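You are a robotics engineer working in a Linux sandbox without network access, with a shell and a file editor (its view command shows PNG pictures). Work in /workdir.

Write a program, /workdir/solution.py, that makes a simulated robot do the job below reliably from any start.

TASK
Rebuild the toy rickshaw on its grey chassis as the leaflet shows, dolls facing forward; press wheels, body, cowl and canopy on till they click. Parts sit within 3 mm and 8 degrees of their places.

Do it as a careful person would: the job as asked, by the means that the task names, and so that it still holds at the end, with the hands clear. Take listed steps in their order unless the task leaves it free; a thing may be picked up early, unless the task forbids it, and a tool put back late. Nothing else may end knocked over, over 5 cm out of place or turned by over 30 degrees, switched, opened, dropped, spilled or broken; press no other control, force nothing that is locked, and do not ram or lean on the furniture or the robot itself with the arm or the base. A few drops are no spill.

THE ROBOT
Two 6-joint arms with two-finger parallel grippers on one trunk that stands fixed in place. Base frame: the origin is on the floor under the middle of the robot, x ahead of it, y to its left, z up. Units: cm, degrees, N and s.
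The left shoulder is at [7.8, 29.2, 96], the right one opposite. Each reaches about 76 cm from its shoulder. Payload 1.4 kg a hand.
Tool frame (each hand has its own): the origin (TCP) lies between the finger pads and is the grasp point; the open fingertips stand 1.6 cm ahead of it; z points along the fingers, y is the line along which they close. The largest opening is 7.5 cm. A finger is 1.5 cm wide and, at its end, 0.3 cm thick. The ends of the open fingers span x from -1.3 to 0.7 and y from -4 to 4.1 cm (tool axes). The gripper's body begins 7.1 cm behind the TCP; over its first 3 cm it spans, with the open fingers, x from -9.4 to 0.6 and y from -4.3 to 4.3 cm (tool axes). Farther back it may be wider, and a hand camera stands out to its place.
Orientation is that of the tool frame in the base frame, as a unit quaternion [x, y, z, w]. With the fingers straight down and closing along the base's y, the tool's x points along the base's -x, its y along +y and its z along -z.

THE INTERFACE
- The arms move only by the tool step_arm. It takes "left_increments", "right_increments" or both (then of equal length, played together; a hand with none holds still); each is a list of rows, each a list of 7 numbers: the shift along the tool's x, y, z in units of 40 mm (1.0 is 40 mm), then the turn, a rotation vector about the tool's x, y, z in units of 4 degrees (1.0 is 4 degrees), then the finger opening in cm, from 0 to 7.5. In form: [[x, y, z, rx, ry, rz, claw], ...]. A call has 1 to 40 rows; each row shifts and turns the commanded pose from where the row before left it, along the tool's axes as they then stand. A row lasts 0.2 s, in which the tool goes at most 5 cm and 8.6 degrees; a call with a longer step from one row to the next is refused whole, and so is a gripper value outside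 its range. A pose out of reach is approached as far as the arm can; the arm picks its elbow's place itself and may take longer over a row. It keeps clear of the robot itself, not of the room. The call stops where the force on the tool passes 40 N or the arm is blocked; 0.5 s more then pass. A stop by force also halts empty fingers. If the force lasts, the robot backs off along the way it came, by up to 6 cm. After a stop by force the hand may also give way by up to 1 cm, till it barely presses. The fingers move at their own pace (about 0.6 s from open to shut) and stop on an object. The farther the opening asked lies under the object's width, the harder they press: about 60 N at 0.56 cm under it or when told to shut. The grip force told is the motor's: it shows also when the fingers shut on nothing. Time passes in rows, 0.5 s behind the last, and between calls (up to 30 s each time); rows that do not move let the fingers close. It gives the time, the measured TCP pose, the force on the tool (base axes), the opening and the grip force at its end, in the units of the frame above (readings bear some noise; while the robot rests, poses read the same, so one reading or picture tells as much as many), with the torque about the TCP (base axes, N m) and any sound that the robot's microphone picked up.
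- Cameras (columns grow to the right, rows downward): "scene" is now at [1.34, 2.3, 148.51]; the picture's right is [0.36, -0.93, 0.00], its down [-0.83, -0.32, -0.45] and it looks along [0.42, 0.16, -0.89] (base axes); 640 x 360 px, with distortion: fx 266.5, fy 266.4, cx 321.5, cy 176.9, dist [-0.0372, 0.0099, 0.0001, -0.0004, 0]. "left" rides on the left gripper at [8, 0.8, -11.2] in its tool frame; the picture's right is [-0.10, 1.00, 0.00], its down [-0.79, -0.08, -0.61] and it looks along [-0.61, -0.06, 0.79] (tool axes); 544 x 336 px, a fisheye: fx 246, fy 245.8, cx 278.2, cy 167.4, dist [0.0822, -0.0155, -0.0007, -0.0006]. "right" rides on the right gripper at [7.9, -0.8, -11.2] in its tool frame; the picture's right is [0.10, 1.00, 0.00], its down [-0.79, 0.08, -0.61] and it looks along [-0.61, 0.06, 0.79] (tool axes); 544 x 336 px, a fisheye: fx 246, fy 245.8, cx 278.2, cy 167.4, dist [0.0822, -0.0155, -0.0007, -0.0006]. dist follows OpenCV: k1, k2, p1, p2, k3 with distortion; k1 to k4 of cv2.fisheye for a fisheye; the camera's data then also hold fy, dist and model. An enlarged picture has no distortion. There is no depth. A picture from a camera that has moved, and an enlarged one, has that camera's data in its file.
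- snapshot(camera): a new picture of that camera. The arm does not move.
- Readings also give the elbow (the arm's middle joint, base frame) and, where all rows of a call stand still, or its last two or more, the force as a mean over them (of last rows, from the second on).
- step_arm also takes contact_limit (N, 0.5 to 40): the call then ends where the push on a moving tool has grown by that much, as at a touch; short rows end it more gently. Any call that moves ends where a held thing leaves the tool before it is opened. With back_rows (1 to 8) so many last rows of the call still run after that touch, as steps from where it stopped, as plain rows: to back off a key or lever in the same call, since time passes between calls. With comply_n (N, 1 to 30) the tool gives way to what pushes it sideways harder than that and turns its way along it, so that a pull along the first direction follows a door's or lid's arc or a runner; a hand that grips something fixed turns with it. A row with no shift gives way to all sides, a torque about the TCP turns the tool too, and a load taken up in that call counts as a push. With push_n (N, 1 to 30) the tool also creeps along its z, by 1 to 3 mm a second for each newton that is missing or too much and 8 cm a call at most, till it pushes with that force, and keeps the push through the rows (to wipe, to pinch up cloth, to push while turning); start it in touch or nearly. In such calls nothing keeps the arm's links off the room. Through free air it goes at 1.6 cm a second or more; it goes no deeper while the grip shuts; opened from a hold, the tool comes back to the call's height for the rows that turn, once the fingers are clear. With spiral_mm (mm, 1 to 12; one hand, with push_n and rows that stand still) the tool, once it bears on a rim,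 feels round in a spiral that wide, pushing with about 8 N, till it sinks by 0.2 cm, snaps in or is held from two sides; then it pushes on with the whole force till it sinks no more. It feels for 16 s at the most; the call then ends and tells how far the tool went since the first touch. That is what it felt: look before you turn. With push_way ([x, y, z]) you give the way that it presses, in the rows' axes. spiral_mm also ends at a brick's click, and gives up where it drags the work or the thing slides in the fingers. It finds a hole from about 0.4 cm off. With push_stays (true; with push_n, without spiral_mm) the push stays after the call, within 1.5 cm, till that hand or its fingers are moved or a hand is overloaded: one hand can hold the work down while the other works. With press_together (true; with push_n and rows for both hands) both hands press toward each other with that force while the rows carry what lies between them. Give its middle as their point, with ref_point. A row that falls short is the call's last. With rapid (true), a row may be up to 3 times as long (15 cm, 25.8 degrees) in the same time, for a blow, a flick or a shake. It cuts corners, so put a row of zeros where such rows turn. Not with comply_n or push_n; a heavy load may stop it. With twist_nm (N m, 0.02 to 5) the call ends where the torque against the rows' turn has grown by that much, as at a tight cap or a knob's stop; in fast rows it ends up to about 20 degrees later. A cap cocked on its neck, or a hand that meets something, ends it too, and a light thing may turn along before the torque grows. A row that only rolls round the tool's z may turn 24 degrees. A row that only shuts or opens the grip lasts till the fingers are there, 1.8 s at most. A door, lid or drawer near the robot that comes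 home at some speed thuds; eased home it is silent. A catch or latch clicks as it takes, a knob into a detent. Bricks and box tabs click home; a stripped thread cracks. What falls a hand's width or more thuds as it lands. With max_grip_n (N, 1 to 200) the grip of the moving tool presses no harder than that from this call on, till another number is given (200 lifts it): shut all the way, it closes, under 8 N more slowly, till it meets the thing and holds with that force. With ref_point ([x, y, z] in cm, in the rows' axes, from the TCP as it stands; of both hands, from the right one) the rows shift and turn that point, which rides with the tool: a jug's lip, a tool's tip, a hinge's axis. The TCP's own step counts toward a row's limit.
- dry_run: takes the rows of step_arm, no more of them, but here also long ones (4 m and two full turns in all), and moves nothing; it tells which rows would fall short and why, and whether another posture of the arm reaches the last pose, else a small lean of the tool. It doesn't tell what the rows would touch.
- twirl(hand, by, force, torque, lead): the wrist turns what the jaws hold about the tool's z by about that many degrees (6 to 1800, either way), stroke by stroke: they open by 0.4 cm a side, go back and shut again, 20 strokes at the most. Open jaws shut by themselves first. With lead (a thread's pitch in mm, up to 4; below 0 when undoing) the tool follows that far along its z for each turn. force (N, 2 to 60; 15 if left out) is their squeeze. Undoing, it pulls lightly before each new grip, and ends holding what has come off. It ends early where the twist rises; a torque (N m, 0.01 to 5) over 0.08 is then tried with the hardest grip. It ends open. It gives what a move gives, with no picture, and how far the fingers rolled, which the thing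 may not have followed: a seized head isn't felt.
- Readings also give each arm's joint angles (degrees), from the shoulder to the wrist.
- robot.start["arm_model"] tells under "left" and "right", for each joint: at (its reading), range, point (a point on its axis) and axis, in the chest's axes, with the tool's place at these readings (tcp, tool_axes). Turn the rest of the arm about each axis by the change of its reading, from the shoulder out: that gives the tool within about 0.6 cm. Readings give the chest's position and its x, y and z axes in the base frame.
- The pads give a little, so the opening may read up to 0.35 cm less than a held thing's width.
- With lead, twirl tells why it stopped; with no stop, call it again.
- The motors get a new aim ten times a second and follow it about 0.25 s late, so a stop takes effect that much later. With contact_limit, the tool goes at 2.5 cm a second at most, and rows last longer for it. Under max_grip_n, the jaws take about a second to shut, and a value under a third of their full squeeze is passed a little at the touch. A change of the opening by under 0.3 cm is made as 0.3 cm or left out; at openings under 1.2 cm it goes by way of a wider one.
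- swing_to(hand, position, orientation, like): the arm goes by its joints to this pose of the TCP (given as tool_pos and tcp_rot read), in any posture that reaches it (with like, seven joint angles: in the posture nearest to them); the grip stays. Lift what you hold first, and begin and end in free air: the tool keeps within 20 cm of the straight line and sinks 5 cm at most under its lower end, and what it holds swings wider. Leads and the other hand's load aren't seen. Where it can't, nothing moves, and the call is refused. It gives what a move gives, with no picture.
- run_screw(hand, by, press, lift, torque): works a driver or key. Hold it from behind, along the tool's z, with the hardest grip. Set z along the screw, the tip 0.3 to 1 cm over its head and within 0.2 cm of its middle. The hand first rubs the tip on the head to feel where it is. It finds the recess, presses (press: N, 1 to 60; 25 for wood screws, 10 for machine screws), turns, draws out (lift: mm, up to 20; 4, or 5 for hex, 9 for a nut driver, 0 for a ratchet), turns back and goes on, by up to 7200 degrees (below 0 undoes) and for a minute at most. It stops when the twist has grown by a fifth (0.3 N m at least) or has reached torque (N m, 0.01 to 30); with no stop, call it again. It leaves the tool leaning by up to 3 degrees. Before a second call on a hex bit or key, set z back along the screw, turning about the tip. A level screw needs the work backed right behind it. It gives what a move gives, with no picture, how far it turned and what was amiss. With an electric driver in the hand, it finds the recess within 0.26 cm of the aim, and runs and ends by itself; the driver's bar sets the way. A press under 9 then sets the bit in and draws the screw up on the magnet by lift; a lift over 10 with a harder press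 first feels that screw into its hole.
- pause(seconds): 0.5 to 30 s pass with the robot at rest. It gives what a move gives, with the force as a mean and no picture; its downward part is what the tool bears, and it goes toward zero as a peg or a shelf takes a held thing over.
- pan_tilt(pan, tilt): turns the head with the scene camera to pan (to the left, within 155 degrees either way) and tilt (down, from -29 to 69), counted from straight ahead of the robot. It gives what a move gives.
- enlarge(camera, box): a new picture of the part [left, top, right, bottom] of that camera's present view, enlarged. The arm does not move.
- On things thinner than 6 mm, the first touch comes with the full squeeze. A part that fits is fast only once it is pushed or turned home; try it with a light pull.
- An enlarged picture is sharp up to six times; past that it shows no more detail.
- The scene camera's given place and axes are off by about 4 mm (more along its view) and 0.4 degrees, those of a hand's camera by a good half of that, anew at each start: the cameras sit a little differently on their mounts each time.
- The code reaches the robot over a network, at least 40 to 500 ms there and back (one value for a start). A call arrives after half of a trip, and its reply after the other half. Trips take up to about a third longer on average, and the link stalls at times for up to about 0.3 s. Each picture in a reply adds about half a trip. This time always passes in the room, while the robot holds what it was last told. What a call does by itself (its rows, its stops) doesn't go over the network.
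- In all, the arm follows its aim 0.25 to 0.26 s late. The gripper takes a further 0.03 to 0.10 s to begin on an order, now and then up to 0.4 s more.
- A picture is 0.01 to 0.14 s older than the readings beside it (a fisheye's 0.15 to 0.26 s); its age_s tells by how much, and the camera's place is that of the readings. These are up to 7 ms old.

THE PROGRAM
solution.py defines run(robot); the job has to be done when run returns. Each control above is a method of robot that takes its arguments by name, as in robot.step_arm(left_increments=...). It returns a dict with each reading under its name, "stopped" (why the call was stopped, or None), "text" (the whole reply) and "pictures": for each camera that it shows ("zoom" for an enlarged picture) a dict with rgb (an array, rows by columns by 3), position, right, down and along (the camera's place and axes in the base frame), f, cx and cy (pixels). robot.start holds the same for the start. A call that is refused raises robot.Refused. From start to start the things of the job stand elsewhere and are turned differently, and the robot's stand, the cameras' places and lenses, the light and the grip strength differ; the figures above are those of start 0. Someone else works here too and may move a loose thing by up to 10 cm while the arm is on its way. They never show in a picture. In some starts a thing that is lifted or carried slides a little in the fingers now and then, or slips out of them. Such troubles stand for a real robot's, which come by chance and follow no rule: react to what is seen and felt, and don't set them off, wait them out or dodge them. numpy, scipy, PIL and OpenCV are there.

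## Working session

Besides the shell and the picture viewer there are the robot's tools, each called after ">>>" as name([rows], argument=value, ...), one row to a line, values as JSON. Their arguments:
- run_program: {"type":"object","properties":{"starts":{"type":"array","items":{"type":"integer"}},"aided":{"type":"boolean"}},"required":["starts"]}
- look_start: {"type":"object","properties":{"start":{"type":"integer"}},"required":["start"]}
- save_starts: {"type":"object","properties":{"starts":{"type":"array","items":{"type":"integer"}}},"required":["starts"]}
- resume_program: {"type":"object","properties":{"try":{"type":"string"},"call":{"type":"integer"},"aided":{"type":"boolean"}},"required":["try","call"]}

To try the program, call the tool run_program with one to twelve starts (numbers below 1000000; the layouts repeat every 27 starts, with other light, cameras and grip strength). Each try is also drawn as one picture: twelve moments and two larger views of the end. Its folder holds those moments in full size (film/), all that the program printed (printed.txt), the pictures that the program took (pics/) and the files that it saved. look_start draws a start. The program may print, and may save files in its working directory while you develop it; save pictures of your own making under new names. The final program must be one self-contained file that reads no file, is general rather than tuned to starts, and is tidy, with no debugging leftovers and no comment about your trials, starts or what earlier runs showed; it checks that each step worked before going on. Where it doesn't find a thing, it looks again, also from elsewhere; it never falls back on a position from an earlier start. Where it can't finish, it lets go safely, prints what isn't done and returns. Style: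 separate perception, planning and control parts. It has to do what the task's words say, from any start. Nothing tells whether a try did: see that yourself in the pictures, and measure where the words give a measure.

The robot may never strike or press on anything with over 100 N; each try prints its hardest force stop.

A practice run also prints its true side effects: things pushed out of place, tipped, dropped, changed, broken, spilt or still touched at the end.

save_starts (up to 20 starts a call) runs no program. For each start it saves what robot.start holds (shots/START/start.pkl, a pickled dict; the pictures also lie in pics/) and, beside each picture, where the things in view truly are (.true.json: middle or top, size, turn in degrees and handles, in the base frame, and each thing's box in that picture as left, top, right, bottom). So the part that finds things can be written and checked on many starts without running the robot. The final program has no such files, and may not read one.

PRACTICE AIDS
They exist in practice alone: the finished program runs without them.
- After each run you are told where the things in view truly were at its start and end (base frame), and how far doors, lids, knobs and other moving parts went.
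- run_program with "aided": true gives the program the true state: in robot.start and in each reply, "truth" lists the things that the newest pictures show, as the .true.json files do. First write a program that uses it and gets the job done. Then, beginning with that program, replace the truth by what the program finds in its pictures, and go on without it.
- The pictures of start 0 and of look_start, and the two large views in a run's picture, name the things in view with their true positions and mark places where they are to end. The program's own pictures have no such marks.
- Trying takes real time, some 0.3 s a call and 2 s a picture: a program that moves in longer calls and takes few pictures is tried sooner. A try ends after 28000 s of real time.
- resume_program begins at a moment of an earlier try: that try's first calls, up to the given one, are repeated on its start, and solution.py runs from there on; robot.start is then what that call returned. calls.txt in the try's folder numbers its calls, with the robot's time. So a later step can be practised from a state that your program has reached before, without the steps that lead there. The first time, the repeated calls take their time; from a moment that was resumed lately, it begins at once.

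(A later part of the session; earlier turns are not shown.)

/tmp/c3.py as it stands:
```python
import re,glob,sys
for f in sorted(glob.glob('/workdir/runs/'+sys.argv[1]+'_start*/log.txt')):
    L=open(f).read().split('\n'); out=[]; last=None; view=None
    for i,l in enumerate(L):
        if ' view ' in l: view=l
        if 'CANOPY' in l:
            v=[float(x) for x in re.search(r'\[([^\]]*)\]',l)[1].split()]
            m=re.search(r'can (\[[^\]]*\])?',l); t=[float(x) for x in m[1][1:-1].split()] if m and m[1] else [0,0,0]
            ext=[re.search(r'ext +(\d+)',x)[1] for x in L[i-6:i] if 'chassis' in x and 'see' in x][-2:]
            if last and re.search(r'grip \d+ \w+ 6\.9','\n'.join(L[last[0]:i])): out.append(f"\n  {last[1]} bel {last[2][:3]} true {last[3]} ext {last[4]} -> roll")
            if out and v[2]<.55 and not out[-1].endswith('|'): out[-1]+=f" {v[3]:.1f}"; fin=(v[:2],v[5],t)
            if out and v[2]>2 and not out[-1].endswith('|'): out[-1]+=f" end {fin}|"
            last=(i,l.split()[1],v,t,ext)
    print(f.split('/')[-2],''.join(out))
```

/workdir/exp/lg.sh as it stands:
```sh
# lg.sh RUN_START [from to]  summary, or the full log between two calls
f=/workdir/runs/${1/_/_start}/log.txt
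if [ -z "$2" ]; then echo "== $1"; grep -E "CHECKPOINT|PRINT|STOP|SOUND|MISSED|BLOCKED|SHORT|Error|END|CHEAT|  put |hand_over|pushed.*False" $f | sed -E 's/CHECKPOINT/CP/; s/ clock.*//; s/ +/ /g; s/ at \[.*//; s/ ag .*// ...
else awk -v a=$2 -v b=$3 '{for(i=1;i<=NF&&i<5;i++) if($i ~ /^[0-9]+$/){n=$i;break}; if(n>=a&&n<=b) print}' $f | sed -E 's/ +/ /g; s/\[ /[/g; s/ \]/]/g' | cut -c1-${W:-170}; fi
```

>>> run_program(starts=[54,55,56,57,58,59,60,61,62,63,64,65], aided=true)

```text
start 54: the program ran to its end; ended at 1438 s after 813 calls; force stops 0; side effects: none; picture: runs/046_start54/film.png
truly, at the start (base frame, cm): rickshaw chassis middle [34.5, 14.9, 75.0], turned -17.0 degrees; rear bench middle [48.3, 48.0, 76.4], turned -82.0 degrees; passenger doll middle [49.4, 40.1, 76.4], turned -82.0 degrees; driver seat middle [39.2, 0.0, 76.0], turned -91.0 degrees; driver doll middle [34.2, -22.9, 76.4], turned 77.0 degrees; handlebar middle [52.2, -5.8, 74.9], turned -90.0 degrees; toy suitcase middle [43.1, -23.0, 75.2], turned 90.0 degrees; rickshaw wheel middle [36.7, 57.9, 74.9], turned -82.0 degrees; rickshaw wheel middle [37.7, 51.0, 74.9], turned -82.0 degrees; rickshaw wheel middle [38.7, 44.0, 74.9], turned -82.0 degrees; rickshaw wheel middle [39.8, 37.1, 74.9], turned -82.0 degrees; rear body middle [46.9, 57.5, 76.0], turned -82.0 degrees; front cowl middle [49.4, -1.5, 75.7], turned -91.0 degrees; rickshaw canopy middle [49.1, -17.0, 77.6], turned -91.0 degrees; cream parts tray middle [44.0, 48.3, 74.7], turned -82.0 degrees; white parts tray middle [44.2, -11.2, 74.8], turned -91.0 degrees
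truly, at the end (base frame, cm): rickshaw chassis middle [35.9, 14.0, 76.0], turned -176.0 degrees; rear bench middle [41.5, 14.4, 79.1], turned -176.0 degrees; passenger doll middle [41.1, 14.4, 80.4], turned -176.0 degrees; driver seat middle [34.8, 13.9, 77.8], turned -176.0 degrees; driver doll middle [34.7, 13.9, 80.2], turned -176.0 degrees; handlebar middle [32.4, 13.8, 79.3], turned -176.0 degrees; toy suitcase middle [38.9, 14.2, 85.3], turned 3.0 degrees; rickshaw wheel middle [28.8, 14.5, 75.7], turned 4.0 degrees; rickshaw wheel middle [28.9, 12.5, 75.7], turned 4.0 degrees; rickshaw wheel middle [40.4, 17.4, 75.7], turned -176.0 degrees; rickshaw wheel middle [40.8, 11.2, 75.7], turned 4.0 degrees; rear body middle [40.1, 14.3, 77.8], turned -176.0 degrees; front cowl middle [30.4, 13.6, 77.5], turned -176.0 degrees; rickshaw canopy middle [37.2, 14.1, 82.1], turned -177.0 degrees; cream parts tray middle [44.0, 48.3, 74.7], turned -82.0 degrees; white parts tray middle [44.2, -11.2, 74.8], turned -91.0 degrees

start 55: the program ran to its end; ended at 1676 s after 985 calls; force stops 0; side effects: none; picture: runs/046_start55/film.png
truly, at the start (base frame, cm): rickshaw chassis middle [43.3, 0.7, 75.0], turned -69.0 degrees; rear bench middle [59.9, 30.2, 76.4], turned -72.0 degrees; passenger doll middle [62.4, 22.6, 76.4], turned -72.0 degrees; driver seat middle [47.8, -14.9, 76.0], turned -93.0 degrees; driver doll middle [51.7, -25.6, 76.4], turned 43.0 degrees; handlebar middle [66.3, -20.1, 74.5], turned -92.0 degrees; toy suitcase middle [44.3, -32.2, 75.2], turned 169.0 degrees; rickshaw wheel middle [46.8, 38.1, 74.9], turned -72.0 degrees; rickshaw wheel middle [49.0, 31.4, 74.9], turned -72.0 degrees; rickshaw wheel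 middle [51.2, 24.8, 74.9], turned -72.0 degrees; rickshaw wheel middle [53.4, 18.1, 74.9], turned -72.0 degrees; rear body middle [56.9, 39.4, 76.0], turned -72.0 degrees; front cowl middle [57.9, -16.7, 75.7], turned -93.0 degrees; rickshaw canopy middle [57.2, -32.2, 77.6], turned -93.0 degrees; white parts tray middle [52.4, -26.3, 74.8], turned -93.0 degrees; cream parts tray middle [55.6, 29.9, 74.7], turned -72.0 degrees
truly, at the end (base frame, cm): rickshaw chassis middle [43.9, -0.8, 76.0], turned -1.0 degrees; rear bench middle [38.3, -0.8, 79.1], turned -1.0 degrees; passenger doll middle [38.7, -0.8, 80.4], turned -1.0 degrees; driver seat middle [45.0, -0.8, 77.8], turned -1.0 degrees; driver doll middle [45.2, -0.8, 80.2], turned -2.0 degrees; handlebar middle [47.4, -0.9, 79.3], turned 178.0 degrees; toy suitcase middle [40.9, -0.8, 85.3], turned 178.0 degrees; rickshaw wheel middle [51.0, -1.9, 75.7], turned 179.0 degrees; rickshaw wheel middle [51.0, 0.0, 75.7], turned 179.0 degrees; rickshaw wheel middle [39.1, -3.8, 75.7], turned 179.0 degrees; rickshaw wheel middle [39.2, 2.3, 75.7], turned 179.0 degrees; rear body middle [39.7, -0.7, 77.8], turned -1.0 degrees; front cowl middle [49.4, -0.9, 77.5], turned -1.0 degrees; rickshaw canopy middle [42.6, -0.8, 82.1], turned -1.0 degrees; white parts tray middle [50.2, -26.5, 74.8], turned -91.0 degrees; cream parts tray middle [55.6, 29.9, 74.7], turned -72.0 degrees

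start 56: the program ran to its end; ended at 1496 s after 897 calls; force stops 0; side effects: none; picture: runs/046_start56/film.png
truly, at the start (base frame, cm): rickshaw chassis middle [54.3, 16.6, 75.0], turned -177.0 degrees; rear bench middle [55.1, 48.2, 76.4], turned -93.0 degrees; passenger doll middle [54.7, 40.2, 76.4], turned -93.0 degrees; driver seat middle [41.7, 2.8, 76.0], turned -91.0 degrees; driver doll middle [54.8, -3.6, 76.4], turned -3.0 degrees; handlebar middle [60.6, -10.3, 75.3], turned 164.0 degrees; toy suitcase middle [41.4, -18.3, 75.2], turned -91.0 degrees; rickshaw wheel middle [45.8, 60.3, 74.9], turned -93.0 degrees; rickshaw wheel middle [45.4, 53.3, 74.9], turned -93.0 degrees; rickshaw wheel middle [45.0, 46.3, 74.9], turned -93.0 degrees; rickshaw wheel middle [44.6, 39.3, 74.9], turned -93.0 degrees; rear body middle [55.6, 57.8, 76.0], turned -93.0 degrees; front cowl middle [51.9, 1.3, 75.7], turned -91.0 degrees; rickshaw canopy middle [49.2, -12.7, 77.6], turned 102.0 degrees; cream parts tray middle [51.0, 49.4, 74.7], turned -93.0 degrees; white parts tray middle [46.7, -8.4, 74.8], turned -91.0 degrees
truly, at the end (base frame, cm): rickshaw chassis middle [39.2, 16.4, 76.0], turned 20.0 degrees; rear bench middle [33.9, 14.4, 79.1], turned 21.0 degrees; passenger doll middle [34.2, 14.6, 80.4], turned 21.0 degrees; driver seat middle [40.3, 16.7, 77.8], turned 20.0 degrees; driver doll middle [40.4, 16.7, 80.2], turned 21.0 degrees; handlebar middle [42.5, 17.6, 79.4], turned -161.0 degrees; toy suitcase middle [36.4, 15.2, 85.3], turned -159.0 degrees; rickshaw wheel middle [46.2, 17.9, 75.7], turned 21.0 degrees; rickshaw wheel middle [45.5, 19.7, 75.7], turned -159.0 degrees; rickshaw wheel middle [35.9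, 11.8, 75.7], turned 20.0 degrees; rear body middle [35.3, 14.9, 77.8], turned 21.0 degrees; front cowl middle [44.4, 18.3, 77.6], turned 20.0 degrees; rickshaw canopy middle [38.0, 15.9, 82.1], turned 21.0 degrees; cream parts tray middle [51.0, 49.4, 74.7], turned -93.0 degrees; white parts tray middle [46.7, -8.4, 74.8], turned -91.0 degrees

start 57: the program ran to its end; ended at 1927 s after 1058 calls; force stops 0; side effects: none; picture: runs/046_start57/film.png
truly, at the start (base frame, cm): rickshaw chassis middle [49.1, 14.6, 75.0], turned 33.0 degrees; rear bench middle [63.6, 39.1, 76.4], turned -92.0 degrees; passenger doll middle [63.3, 31.1, 76.4], turned -92.0 degrees; driver seat middle [52.4, -7.9, 76.0], turned -93.0 degrees; driver doll middle [72.4, -21.3, 76.0], turned -57.0 degrees; handlebar middle [66.4, -26.4, 75.7], turned 50.0 degrees; toy suitcase middle [49.2, -16.7, 75.2], turned -18.0 degrees; rickshaw wheel middle [53.9, 50.9, 74.9], turned -92.0 degrees; rickshaw wheel middle [53.7, 43.9, 74.9], turned -92.0 degrees; rickshaw wheel middle [53.5, 36.9, 74.9], turned -92.0 degrees; rickshaw wheel middle [53.3, 29.9, 74.9], turned -92.0 degrees; rear body middle [63.8, 48.8, 76.0], turned -92.0 degrees; front cowl middle [62.5, -9.8, 75.7], turned -93.0 degrees; rickshaw canopy middle [48.0, -31.0, 77.5], turned -106.0 degrees; cream parts tray middle [59.4, 40.3, 74.7], turned -92.0 degrees; white parts tray middle [57.0, -19.3, 74.8], turned -93.0 degrees
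truly, at the end (base frame, cm): rickshaw chassis middle [50.7, 6.2, 76.0], turned 180.0 degrees; rear bench middle [56.4, 6.2, 79.1], turned 180.0 degrees; passenger doll middle [56.0, 6.2, 80.4], turned -175.0 degrees; driver seat middle [49.6, 6.2, 77.8], turned 180.0 degrees; driver doll middle [49.5, 6.2, 80.2], turned -179.0 degrees; handlebar middle [47.3, 6.3, 79.4], turned 0.0 degrees; toy suitcase middle [53.7, 6.2, 85.3], turned -1.0 degrees; rickshaw wheel middle [43.6, 7.2, 75.7], turned 0.0 degrees; rickshaw wheel middle [43.6, 5.3, 75.7], turned 0.0 degrees; rickshaw wheel middle [55.5, 9.3, 75.7], turned 180.0 degrees; rickshaw wheel middle [55.4, 3.1, 75.7], turned 0.0 degrees; rear body middle [54.9, 6.2, 77.8], turned 180.0 degrees; front cowl middle [45.2, 6.3, 77.6], turned 180.0 degrees; rickshaw canopy middle [52.0, 6.2, 82.1], turned 180.0 degrees; cream parts tray middle [59.4, 40.3, 74.7], turned -92.0 degrees; white parts tray middle [57.0, -19.3, 74.8], turned -93.0 degrees

start 58: the program ran to its end; ended at 1496 s after 768 calls; force stops 0; side effects: none; picture: runs/046_start58/film.png
truly, at the start (base frame, cm): rickshaw chassis middle [50.2, 14.2, 75.0], turned 122.0 degrees; rear bench middle [50.6, 46.3, 76.4], turned -80.0 degrees; passenger doll middle [51.9, 38.4, 76.4], turned -80.0 degrees; driver seat middle [37.7, -0.4, 76.0], turned -90.0 degrees; driver doll middle [57.6, -12.6, 76.0], turned 25.0 degrees; handlebar middle [40.1, -23.0, 75.7], turned 132.0 degrees; toy suitcase middle [36.5, -9.4, 75.2], turned -23.0 degrees; rickshaw wheel middle [38.8, 55.9, 74.9], turned -80.0 degrees; rickshaw wheel middle [40.0, 49.0, 74.9], turned -80.0 degrees; rickshaw wheel middle [41.2, 42.1, 74.9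], turned -80.0 degrees; rickshaw wheel middle [42.3, 35.2, 74.9], turned -80.0 degrees; rear body middle [49.0, 55.8, 76.0], turned -80.0 degrees; front cowl middle [47.9, -1.7, 75.7], turned -90.0 degrees; rickshaw canopy middle [48.5, -15.0, 77.6], turned 81.0 degrees; cream parts tray middle [46.3, 46.6, 74.7], turned -80.0 degrees; white parts tray middle [42.9, -11.5, 74.8], turned -90.0 degrees
truly, at the end (base frame, cm): rickshaw chassis middle [34.6, 12.8, 76.0], turned 0.0 degrees; rear bench middle [28.9, 12.8, 79.1], turned 0.0 degrees; passenger doll middle [29.3, 12.8, 80.4], turned -2.0 degrees; driver seat middle [35.7, 12.7, 77.8], turned 0.0 degrees; driver doll middle [35.8, 12.7, 80.2], turned 0.0 degrees; handlebar middle [38.1, 12.7, 79.3], turned 179.0 degrees; toy suitcase middle [31.6, 12.8, 85.3], turned 0.0 degrees; rickshaw wheel middle [41.6, 11.8, 75.7], turned 180.0 degrees; rickshaw wheel middle [41.6, 13.7, 75.7], turned 180.0 degrees; rickshaw wheel middle [29.8, 9.7, 75.7], turned 0.0 degrees; rickshaw wheel middle [29.8, 15.9, 75.7], turned 180.0 degrees; rear body middle [30.4, 12.8, 77.8], turned 0.0 degrees; front cowl middle [40.1, 12.7, 77.5], turned 0.0 degrees; rickshaw canopy middle [33.3, 12.8, 82.1], turned 0.0 degrees; cream parts tray middle [46.3, 46.6, 74.7], turned -80.0 degrees; white parts tray middle [42.9, -11.5, 74.8], turned -90.0 degrees

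start 59: the program did not end by itself; ended at 175 s after 110 calls; force stops 0; side effects: none; picture: runs/046_start59/film.png
truly, at the start (base frame, cm): rickshaw chassis middle [49.9, 11.8, 75.0], turned 16.0 degrees; rear bench middle [59.9, 44.5, 76.4], turned -71.0 degrees; passenger doll middle [62.5, 36.9, 76.4], turned -71.0 degrees; driver seat middle [48.3, -0.6, 76.0], turned -84.0 degrees; driver doll middle [45.7, -19.8, 76.4], turned -172.0 degrees; handlebar middle [50.6, -24.3, 74.9], turned -2.0 degrees; toy suitcase middle [46.4, -14.6, 75.2], turned 147.0 degrees; rickshaw wheel middle [46.7, 52.1, 74.9], turned -71.0 degrees; rickshaw wheel middle [49.0, 45.5, 74.9], turned -71.0 degrees; rickshaw wheel middle [51.3, 38.9, 74.9], turned -71.0 degrees; rickshaw wheel middle [53.6, 32.2, 74.9], turned -71.0 degrees; rear body middle [56.8, 53.6, 76.0], turned -71.0 degrees; front cowl middle [58.6, -0.9, 75.7], turned -84.0 degrees; rickshaw canopy middle [56.1, -13.4, 77.6], turned -81.0 degrees; white parts tray middle [54.5, -11.2, 74.8], turned -84.0 degrees; cream parts tray middle [55.6, 44.0, 74.7], turned -71.0 degrees
truly, at the end (base frame, cm): rickshaw chassis middle [49.9, 11.8, 75.0], turned 16.0 degrees; rear bench middle [59.9, 44.5, 76.4], turned -71.0 degrees; passenger doll middle [62.5, 36.9, 76.4], turned -71.0 degrees; driver seat middle [48.3, -0.6, 76.0], turned -84.0 degrees; driver doll middle [45.7, -19.8, 76.4], turned -172.0 degrees; handlebar middle [50.6, -24.3, 74.9], turned -2.0 degrees; toy suitcase middle [46.4, -14.6, 75.2], turned 147.0 degrees; rickshaw wheel middle [46.7, 52.1, 74.9], turned -71.0 degrees; rickshaw wheel middle [49.0, 45.5, 74.9], turned -71.0 degrees; rickshaw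 wheel middle [51.3, 38.9, 74.9], turned -71.0 degrees; rickshaw wheel middle [53.6, 32.2, 74.9], turned -71.0 degrees; rear body middle [56.8, 53.6, 76.0], turned -71.0 degrees; front cowl middle [58.6, -0.9, 75.7], turned -84.0 degrees; rickshaw canopy middle [56.1, -13.4, 77.6], turned -81.0 degrees; white parts tray middle [54.5, -11.2, 74.8], turned -84.0 degrees; cream parts tray middle [55.6, 44.0, 74.7], turned -71.0 degrees

start 60: the program ran to its end; ended at 1347 s after 767 calls; force stops 0; side effects: none; picture: runs/046_start60/film.png
truly, at the start (base frame, cm): rickshaw chassis middle [34.5, 14.9, 75.0], turned 34.0 degrees; rear bench middle [50.2, 40.2, 76.4], turned -90.0 degrees; passenger doll middle [50.2, 32.2, 76.4], turned -90.0 degrees; driver seat middle [37.7, -7.4, 76.0], turned -89.0 degrees; driver doll middle [41.1, -17.8, 76.4], turned -134.0 degrees; handlebar middle [55.5, -26.0, 74.5], turned -90.0 degrees; toy suitcase middle [33.8, -30.0, 75.2], turned -92.0 degrees; rickshaw wheel middle [40.1, 51.6, 74.9], turned -90.0 degrees; rickshaw wheel middle [40.2, 44.6, 74.9], turned -90.0 degrees; rickshaw wheel middle [40.2, 37.6, 74.9], turned -90.0 degrees; rickshaw wheel middle [40.3, 30.6, 74.9], turned -90.0 degrees; rear body middle [50.1, 49.8, 76.0], turned -90.0 degrees; front cowl middle [47.9, -8.6, 75.7], turned -89.0 degrees; rickshaw canopy middle [47.4, -19.4, 77.6], turned 90.0 degrees; white parts tray middle [43.0, -18.5, 74.8], turned -89.0 degrees; rickshaw leaflet middle [67.0, -11.9, 87.3], turned -91.0 degrees
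truly, at the end (base frame, cm): rickshaw chassis middle [35.5, 6.3, 76.0], turned -180.0 degrees; rear bench middle [41.2, 6.2, 79.1], turned 180.0 degrees; passenger doll middle [40.9, 6.3, 80.4], turned 179.0 degrees; driver seat middle [34.4, 6.2, 77.8], turned -180.0 degrees; driver doll middle [34.3, 6.2, 80.2], turned -180.0 degrees; handlebar middle [32.1, 6.3, 79.4], turned 0.0 degrees; toy suitcase middle [38.6, 6.3, 85.3], turned 1.0 degrees; rickshaw wheel middle [28.5, 7.2, 75.7], turned 0.0 degrees; rickshaw wheel middle [28.5, 5.3, 75.7], turned 0.0 degrees; rickshaw wheel middle [40.3, 3.2, 75.7], turned 179.0 degrees; rear body middle [39.7, 6.3, 77.8], turned 180.0 degrees; front cowl middle [30.0, 6.3, 77.6], turned 180.0 degrees; rickshaw canopy middle [36.9, 6.3, 82.1], turned -180.0 degrees; cream parts tray middle [46.0, 41.2, 74.7], turned -90.0 degrees; white parts tray middle [43.0, -18.5, 74.8], turned -89.0 degrees

start 61: the program did not end by itself; ended at 298 s after 98 calls; force stops 0; side effects: none; picture: runs/046_start61/film.png
truly, at the start (base frame, cm): rickshaw chassis middle [39.2, 6.1, 75.0], turned 8.0 degrees; rear bench middle [55.3, 34.5, 76.4], turned -94.0 degrees; passenger doll middle [54.8, 26.5, 76.4], turned -94.0 degrees; driver seat middle [44.4, -10.3, 76.0], turned -93.0 degrees; driver doll middle [39.1, -23.0, 76.4], turned -106.0 degrees; handlebar middle [43.7, -35.7, 75.7], turned -55.0 degrees; toy suitcase middle [41.9, -28.2, 75.2], turned 96.0 degrees; rickshaw wheel middle [46.0, 46.6, 74.9], turned -94.0 degrees; rickshaw wheel middle [45.6, 39.7, 74.9], turned -94.0 degrees; rickshaw wheel middle [45.1, 32.7, 74.9], turned -94.0 degrees; rickshaw wheel middle [44.7, 25.7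, 74.9], turned -94.0 degrees; rear body middle [55.9, 44.1, 76.0], turned -94.0 degrees; front cowl middle [54.5, -12.2, 75.7], turned -93.0 degrees; rickshaw canopy middle [52.9, -23.8, 77.6], turned 58.0 degrees; white parts tray middle [48.9, -21.7, 74.8], turned -93.0 degrees; cream parts tray middle [51.2, 35.8, 74.7], turned -94.0 degrees
truly, at the end (base frame, cm): rickshaw chassis middle [39.2, 6.1, 75.0], turned 8.0 degrees; rear bench middle [55.3, 34.5, 76.4], turned -94.0 degrees; passenger doll middle [54.8, 26.5, 76.4], turned -94.0 degrees; driver seat middle [44.4, -10.3, 76.0], turned -93.0 degrees; driver doll middle [39.1, -23.0, 76.4], turned -106.0 degrees; handlebar middle [43.7, -35.7, 75.7], turned -55.0 degrees; toy suitcase middle [41.9, -28.2, 75.2], turned 96.0 degrees; rickshaw wheel middle [46.0, 46.6, 74.9], turned -94.0 degrees; rickshaw wheel middle [45.6, 39.7, 74.9], turned -94.0 degrees; rickshaw wheel middle [45.1, 32.7, 74.9], turned -94.0 degrees; rickshaw wheel middle [44.7, 25.7, 74.9], turned -94.0 degrees; rear body middle [55.9, 44.1, 76.0], turned -94.0 degrees; front cowl middle [54.5, -12.2, 75.7], turned -93.0 degrees; rickshaw canopy middle [52.9, -23.8, 77.6], turned 58.0 degrees; white parts tray middle [48.9, -21.7, 74.8], turned -93.0 degrees; cream parts tray middle [51.2, 35.8, 74.7], turned -94.0 degrees

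start 62: the program ran to its end; ended at 1564 s after 843 calls; force stops 0; side effects: none; picture: runs/046_start62/film.png
truly, at the start (base frame, cm): rickshaw chassis middle [50.6, 19.6, 75.0], turned 38.0 degrees; rear bench middle [53.6, 43.3, 76.4], turned -93.0 degrees; passenger doll middle [53.3, 35.3, 76.4], turned -93.0 degrees; driver seat middle [44.5, -1.5, 76.0], turned -92.0 degrees; driver doll middle [45.2, -17.7, 76.4], turned 96.0 degrees; handlebar middle [40.9, -13.4, 75.7], turned -177.0 degrees; toy suitcase middle [40.6, -25.7, 75.2], turned -29.0 degrees; rickshaw wheel middle [44.2, 55.2, 74.9], turned -93.0 degrees; rickshaw wheel middle [43.8, 48.3, 74.9], turned -93.0 degrees; rickshaw wheel middle [43.5, 41.3, 74.9], turned -93.0 degrees; rickshaw wheel middle [43.2, 34.3, 74.9], turned -93.0 degrees; rear body middle [54.1, 52.9, 76.0], turned -93.0 degrees; front cowl middle [54.6, -3.1, 75.7], turned -92.0 degrees; rickshaw canopy middle [54.1, -18.7, 77.6], turned -92.0 degrees; cream parts tray middle [49.5, 44.5, 74.7], turned -93.0 degrees; white parts tray middle [49.3, -12.8, 74.8], turned -92.0 degrees
truly, at the end (base frame, cm): rickshaw chassis middle [40.1, 12.2, 76.0], turned -177.0 degrees; rear bench middle [45.7, 12.5, 79.1], turned -177.0 degrees; passenger doll middle [45.4, 12.5, 80.4], turned 180.0 degrees; driver seat middle [39.0, 12.1, 77.8], turned -177.0 degrees; driver doll middle [38.8, 12.2, 80.2], turned -177.0 degrees; handlebar middle [36.7, 12.1, 79.3], turned -178.0 degrees; toy suitcase middle [43.1, 12.3, 85.3], turned -178.0 degrees; rickshaw wheel middle [33.0, 12.8, 75.7], turned 3.0 degrees; rickshaw wheel middle [33.1, 10.9, 75.7], turned 3.0 degrees; rickshaw wheel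 middle [45.0, 9.3, 75.7], turned 3.0 degrees; rear body middle [44.2, 12.4, 77.8], turned -177.0 degrees; front cowl middle [34.6, 11.9, 77.5], turned -178.0 degrees; rickshaw canopy middle [41.4, 12.3, 82.1], turned -178.0 degrees; cream parts tray middle [49.5, 44.5, 74.7], turned -93.0 degrees; white parts tray middle [49.3, -12.8, 74.8], turned -92.0 degrees

start 63: the program ran to its end; ended at 1188 s after 750 calls; force stops 0; side effects: none; picture: runs/046_start63/film.png
truly, at the start (base frame, cm): rickshaw chassis middle [50.5, 13.5, 75.0], turned 5.0 degrees; rear bench middle [53.2, 35.1, 76.4], turned -102.0 degrees; passenger doll middle [51.5, 27.3, 76.4], turned -102.0 degrees; driver seat middle [43.2, -8.4, 76.0], turned -91.0 degrees; driver doll middle [42.2, -17.6, 76.4], turned 46.0 degrees; handlebar middle [40.0, -33.0, 75.7], turned 109.0 degrees; toy suitcase middle [44.3, -26.9, 75.2], turned -46.0 degrees; rickshaw wheel middle [45.9, 48.5, 74.9], turned -102.0 degrees; rickshaw wheel middle [44.4, 41.7, 74.9], turned -102.0 degrees; rickshaw wheel middle [42.9, 34.8, 74.9], turned -102.0 degrees; rickshaw wheel middle [41.4, 28.0, 74.9], turned -102.0 degrees; rear body middle [55.3, 44.5, 76.0], turned -102.0 degrees; front cowl middle [53.4, -9.9, 75.7], turned -91.0 degrees; rickshaw canopy middle [53.6, -35.3, 77.5], turned -107.0 degrees; white parts tray middle [48.2, -19.7, 74.8], turned -91.0 degrees; cream parts tray middle [49.3, 37.0, 74.7], turned -102.0 degrees
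truly, at the end (base frame, cm): rickshaw chassis middle [40.2, 5.1, 76.0], turned -176.0 degrees; rear bench middle [45.8, 5.5, 79.1], turned -176.0 degrees; passenger doll middle [45.4, 5.5, 80.4], turned -176.0 degrees; driver seat middle [39.1, 5.0, 77.8], turned -177.0 degrees; driver doll middle [39.0, 5.0, 80.2], turned -177.0 degrees; handlebar middle [36.8, 4.8, 79.4], turned -177.0 degrees; toy suitcase middle [43.2, 5.3, 85.3], turned 4.0 degrees; rickshaw wheel middle [33.1, 5.5, 75.7], turned 6.0 degrees; rickshaw wheel middle [33.3, 3.6, 75.7], turned 4.0 degrees; rickshaw wheel middle [44.7, 8.5, 75.7], turned -175.0 degrees; rickshaw wheel middle [45.2, 2.4, 75.7], turned 4.0 degrees; rear body middle [44.4, 5.4, 77.8], turned -176.0 degrees; front cowl middle [34.7, 4.6, 77.6], turned -176.0 degrees; rickshaw canopy middle [41.5, 5.1, 82.1], turned -176.0 degrees; cream parts tray middle [49.3, 37.0, 74.7], turned -102.0 degrees; white parts tray middle [48.2, -19.7, 74.8], turned -91.0 degrees

start 64: the program did not end by itself; ended at 110 s after 70 calls; force stops 0; side effects: none; picture: runs/046_start64/film.png
truly, at the start (base frame, cm): rickshaw chassis middle [55.3, 7.3, 75.0], turned -76.0 degrees; rear bench middle [53.2, 33.4, 76.4], turned -89.0 degrees; passenger doll middle [53.4, 25.4, 76.4], turned -89.0 degrees; driver seat middle [41.5, -12.1, 76.0], turned -85.0 degrees; driver doll middle [46.7, -19.8, 76.4], turned -64.0 degrees; handlebar middle [37.7, -25.2, 75.7], turned -130.0 degrees; toy suitcase middle [47.2, -25.7, 75.2], turned -63.0 degrees; rickshaw wheel middle [43.0, 44.7, 74.9], turned -89.0 degrees; rickshaw wheel middle [43.1, 37.7, 74.9], turned -89.0 degrees; rickshaw wheel middle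 [43.2, 30.7, 74.9], turned -89.0 degrees; rickshaw wheel middle [43.4, 23.7, 74.9], turned -89.0 degrees; rear body middle [53.0, 43.1, 76.0], turned -89.0 degrees; front cowl middle [51.8, -12.5, 75.7], turned -85.0 degrees; rickshaw canopy middle [56.5, -38.2, 77.5], turned -75.0 degrees; cream parts tray middle [49.0, 34.3, 74.7], turned -89.0 degrees; white parts tray middle [47.7, -22.8, 74.8], turned -85.0 degrees
truly, at the end (base frame, cm): rickshaw chassis middle [55.3, 7.3, 75.0], turned -76.0 degrees; rear bench middle [53.2, 33.4, 76.4], turned -89.0 degrees; passenger doll middle [53.4, 25.4, 76.4], turned -89.0 degrees; driver seat middle [41.5, -12.1, 76.0], turned -85.0 degrees; driver doll middle [46.7, -19.8, 76.4], turned -64.0 degrees; handlebar middle [37.7, -25.2, 75.7], turned -130.0 degrees; toy suitcase middle [47.2, -25.7, 75.2], turned -63.0 degrees; rickshaw wheel middle [43.0, 44.7, 74.9], turned -89.0 degrees; rickshaw wheel middle [43.1, 37.7, 74.9], turned -89.0 degrees; rickshaw wheel middle [43.2, 30.7, 74.9], turned -89.0 degrees; rickshaw wheel middle [43.4, 23.7, 74.9], turned -89.0 degrees; rear body middle [53.0, 43.1, 76.0], turned -89.0 degrees; front cowl middle [51.8, -12.5, 75.7], turned -85.0 degrees; rickshaw canopy middle [56.5, -38.2, 77.5], turned -75.0 degrees; cream parts tray middle [49.0, 34.3, 74.7], turned -89.0 degrees; white parts tray middle [47.7, -22.8, 74.8], turned -85.0 degrees

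start 65: the program did not end by itself; ended at 158 s after 81 calls; force stops 0; side effects: none; picture: runs/046_start65/film.png
truly, at the start (base frame, cm): rickshaw chassis middle [48.7, 5.6, 75.0], turned -26.0 degrees; rear bench middle [50.5, 34.2, 76.4], turned -81.0 degrees; passenger doll middle [51.7, 26.3, 76.4], turned -81.0 degrees; driver seat middle [37.2, -8.7, 76.0], turned -93.0 degrees; driver doll middle [33.5, -24.5, 76.4], turned -76.0 degrees; handlebar middle [57.1, -30.1, 75.3], turned 20.0 degrees; toy suitcase middle [37.1, -31.6, 75.2], turned -151.0 degrees; rickshaw wheel middle [38.8, 44.1, 74.9], turned -81.0 degrees; rickshaw wheel middle [39.9, 37.2, 74.9], turned -81.0 degrees; rickshaw wheel middle [41.0, 30.2, 74.9], turned -81.0 degrees; rickshaw wheel middle [42.1, 23.3, 74.9], turned -81.0 degrees; rear body middle [49.0, 43.8, 76.0], turned -81.0 degrees; front cowl middle [47.4, -10.5, 75.7], turned -93.0 degrees; rickshaw canopy middle [46.5, -26.1, 77.6], turned -93.0 degrees; white parts tray middle [41.8, -20.1, 74.8], turned -93.0 degrees; cream parts tray middle [46.2, 34.6, 74.7], turned -81.0 degrees
truly, at the end (base frame, cm): rickshaw chassis middle [48.7, 5.6, 75.0], turned -26.0 degrees; rear bench middle [50.5, 34.2, 76.4], turned -81.0 degrees; passenger doll middle [51.7, 26.3, 76.4], turned -81.0 degrees; driver seat middle [37.2, -8.7, 76.0], turned -93.0 degrees; driver doll middle [33.5, -24.5, 76.4], turned -76.0 degrees; handlebar middle [57.1, -30.1, 75.3], turned 20.0 degrees; toy suitcase middle [37.1, -31.6, 75.2], turned -151.0 degrees; rickshaw wheel middle [38.8, 44.1, 74.9], turned -81.0 degrees; rickshaw wheel middle [39.9, 37.2, 74.9], turned -81.0 degrees; rickshaw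 wheel middle [41.0, 30.2, 74.9], turned -81.0 degrees; rickshaw wheel middle [42.1, 23.3, 74.9], turned -81.0 degrees; rear body middle [49.0, 43.8, 76.0], turned -81.0 degrees; front cowl middle [47.4, -10.5, 75.7], turned -93.0 degrees; rickshaw canopy middle [46.5, -26.1, 77.6], turned -93.0 degrees; white parts tray middle [41.8, -20.1, 74.8], turned -93.0 degrees; rickshaw leaflet middle [70.9, -25.9, 87.3], turned -88.0 degrees
```

```bash
cd /workdir; for s in 59 61 64 65; do echo == $s; tail -2 runs/046_start$s/log.txt | cut -c1-150; cat runs/046_start$s/printed.txt | tail -3; done; dmesg 2>/dev/null | tail -8 | cut -c1-200; free -m; cat /sys/fs/cgroup/memory.events 2>/dev/null
```

```text
== 59
    trace tray 0.22 0.15 0.13 0.10
   lost block level 73.66
== 61
    trace tray 0.17 0.17 0.16 0.11
   lost level 73.89
== 64
    trace tray 0.22 0.21 0.12 0.10
   lost level 74.1
== 65
    FOUND 80 block [ 37.79 -21.79  74.74] z [-0.03 -1.    0.09]
   lost level 73.74
               total        used        free      shared  buff/cache   available
Mem:            3984         318        3734          13         110        3665
Swap:              0           0           0
```

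```bash
cd /workdir; for s in 54 55 56 57 58 60 62 63; do L=400 W=64 bash exp/lg.sh 046_$s | sed -E 's/ \| SOUND [0-9]+ snap//; s/CP (mount_the_|mount_|stand_the_)?//; s/ call / /; s/ \| (put|hand_over) [0-9]+ [a-z]+ [a-z]+ w [0-9.]+//g; s/ \| see [0-9]+ . (block|bench|seat) MISSED//g' | grep -vE "^[a-z_0-9]+ [0-9]+$" | grep -v '^$'; done; python /tmp/c3.py 046 | cut -c1-120
```

```text
== 046_54
suitcase 773 |!! 813 The rickshaw is built. |END 813 1437.7 235
== 046_55
bench 499 |!! 502  the bench is not where it was
handlebar 552 |!! 561  the handlebar was not gripped as planned
handlebar 561 | STOP 569 stopped in row 3 (right hand): the force on the tool c | BLOCKED 570 right [-0.65 0.06 -0.33 -0.13 -1.26 0.09] [ 1.3 0.2 |!! 571  the handlebar was not gripped as planned
handlebar 571 | BLOCKED 626 left [ 0. 0. -0.13 -0.13 -0.09 -0.09] [2.5 0.3 1.5] | verify 668 handlebar MISSED 0.00/0 0.25/5 0.00/0 0.35/5 |!! 668  the handlebar does not sit right
handlebar 668 | verify 673 handlebar MISSED 0.12/9 0.25/6 0.41/8 0.38/5 | see 702 l tool_right MISSED
suitcase 943 |!! 985 The rickshaw is built. |END 985 1676.1 297
== 046_56
wheel_1 89 | BLOCKED 120 right [-0.3 -0.01 -0.21 -0.16 -0.28 -0.05] [-0.2 -1 |!! 121  the chassis was not gripped as planned
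wheel_1 121 | pushed 175 False
wheel_3 272 | BLOCKED 294 right [ 0.09 -0.04 0.1 -0.02 0.04 -0.01] [1.4 1.1 1
cowl 473 | see 476 l cowl MISSED |!! 476  the cowl is not where it was
suitcase 855 |!! 897 The rickshaw is built. |END 897 1495.9 230
== 046_57
wheel_1 146 | pushed 205 False
wheel_2 241 | SHORT 279 out of reach, approached as far as the arm can: row 1 | pushed 280 False
wheel_3 283 | SHORT 285 out of reach, approached as far as the arm can: row 2 |!! 285  the right hand has no free way
wheel_3 285 | see 301 l suitcase MISSED
chassis_on_its_wheels 484 | see 491 r tool_left MISSED
cowl 566 | BLOCKED 615 left [-0.23 -0.1 -0.25 0.13 -0.04 0.1 ] [-1.1 0. 0.
bench 680 | STOP 706 stopped in row 2 (left hand): the force on the tool ch | BLOCKED 707 left [-1.71 -0.24 -1.86 0.78 -0.32 -0.29] [ 0.3 -0.
canopy 890 | BLOCKED 915 right [-0.28 0.11 -0.17 -0.07 -0.18 -0.19] [-0.6 -1 |!! 916  the canopy meets something on its way down
canopy 916 | BLOCKED 931 right [ 0.19 -0.17 0.16 0.27 -0.09 -0.33] [ 0.4 1.5 |!! 932  the canopy meets something on its way down
canopy 932 | see 1018 r handlebar MISSED
suitcase 1018 |!! 1058 The rickshaw is built. |END 1058 1927.3 346
== 046_58
wheel_3 207 | pushed 268 False
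driver 569 | BLOCKED 586 right [-0.23 -0. -0.2 0.01 -0.14 0.05] [-0.3 0.3 0.
suitcase 731 |!! 768 The rickshaw is built. |END 768 1495.4 207
== 046_60
bench 433 | STOP 461 stopped in row 2 (left hand): the force on the tool ch | BLOCKED 462 left [ 0.14 0.07 -1.39 0.38 -0.39 -0.16] [ 1.3 -2. 
handlebar 497 | STOP 502 stopped in row 5 (right hand): the force on the tool c | BLOCKED 503 right [ 0.06 0. -0.59 0.06 -0.3 0.18] [-1.2 0.4 -0. |!! 504  the handlebar was not gripped as planned
handlebar 504 | see 520 r tool_left MISSED
suitcase 709 |!! 767 The rickshaw is built. |END 767 1346.5 219
== 046_62
body 365 | BLOCKED 393 left [-0.19 0.14 -0.1 -0.57 -0.52 0.84] [-1.5 0.7 0
bench 527 | STOP 552 stopped in row 2 (left hand): the force on the tool ch | BLOCKED 553 left [-0.45 -0.13 -1.3 -0.17 -0.07 0.26] [-1. 0.7 0
canopy 713 | see 740 l canopy MISSED
suitcase 789 | STOP 798 stopped in row 22 (right hand): the held thing left th |!! 798  the suitcase slipped out of the right hand
suitcase 798 | see 818 r handlebar MISSED |!! 843 The rickshaw is built. |END 843 1563.9 238
== 046_63
wheel_1 93 | BLOCKED 100 left [ 0.02 -0.01 -0.11 0.04 -0.2 0.1 ] [-1.7 1.5 1
suitcase 712 |!! 750 The rickshaw is built. |END 750 1187.5 220
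046_start54 
  730 bel [-0.07, 0.05, 0.39] true [0.1, 0.1, 0.3] ext ['7', '84'] -> roll -2.4 -0.4
046_start55 
  901 bel [-0.09, 0.1, 0.6] true [0.1, 0.1, 0.6] ext ['39', '83'] -> roll 2.6 2.7 0.2
046_start56 
  812 bel [-0.22, -0.04, 0.33] true [-0.1, -0.0, 0.3] ext ['40', '81'] -> roll -2.5 -2.4 -0.2
046_start57 
  971 bel [0.0, 0.06, 0.49] true [0.2, 0.0, 0.5] ext ['30', '80'] -> roll -0.0
046_start58 
  703 bel [-0.11, -0.0, 0.56] true [0.1, 0.0, 0.5] ext ['40', '78'] -> roll -0.4
046_start59 
046_start60 
  683 bel [-0.06, -0.04, 0.56] true [0.1, -0.1, 0.5] ext ['0', '89'] -> roll 0.3
046_start61 
046_start62 
  746 bel [-0.0, 0.07, 0.34] true [0.2, 0.1, 0.3] ext ['27', '79'] -> roll -0.3
046_start63 
  679 bel [-0.11, 0.03, 0.53] true [-0.0, -0.0, 0.5] ext ['3', '76'] -> roll -0.2
046_start64 
046_start65 
```

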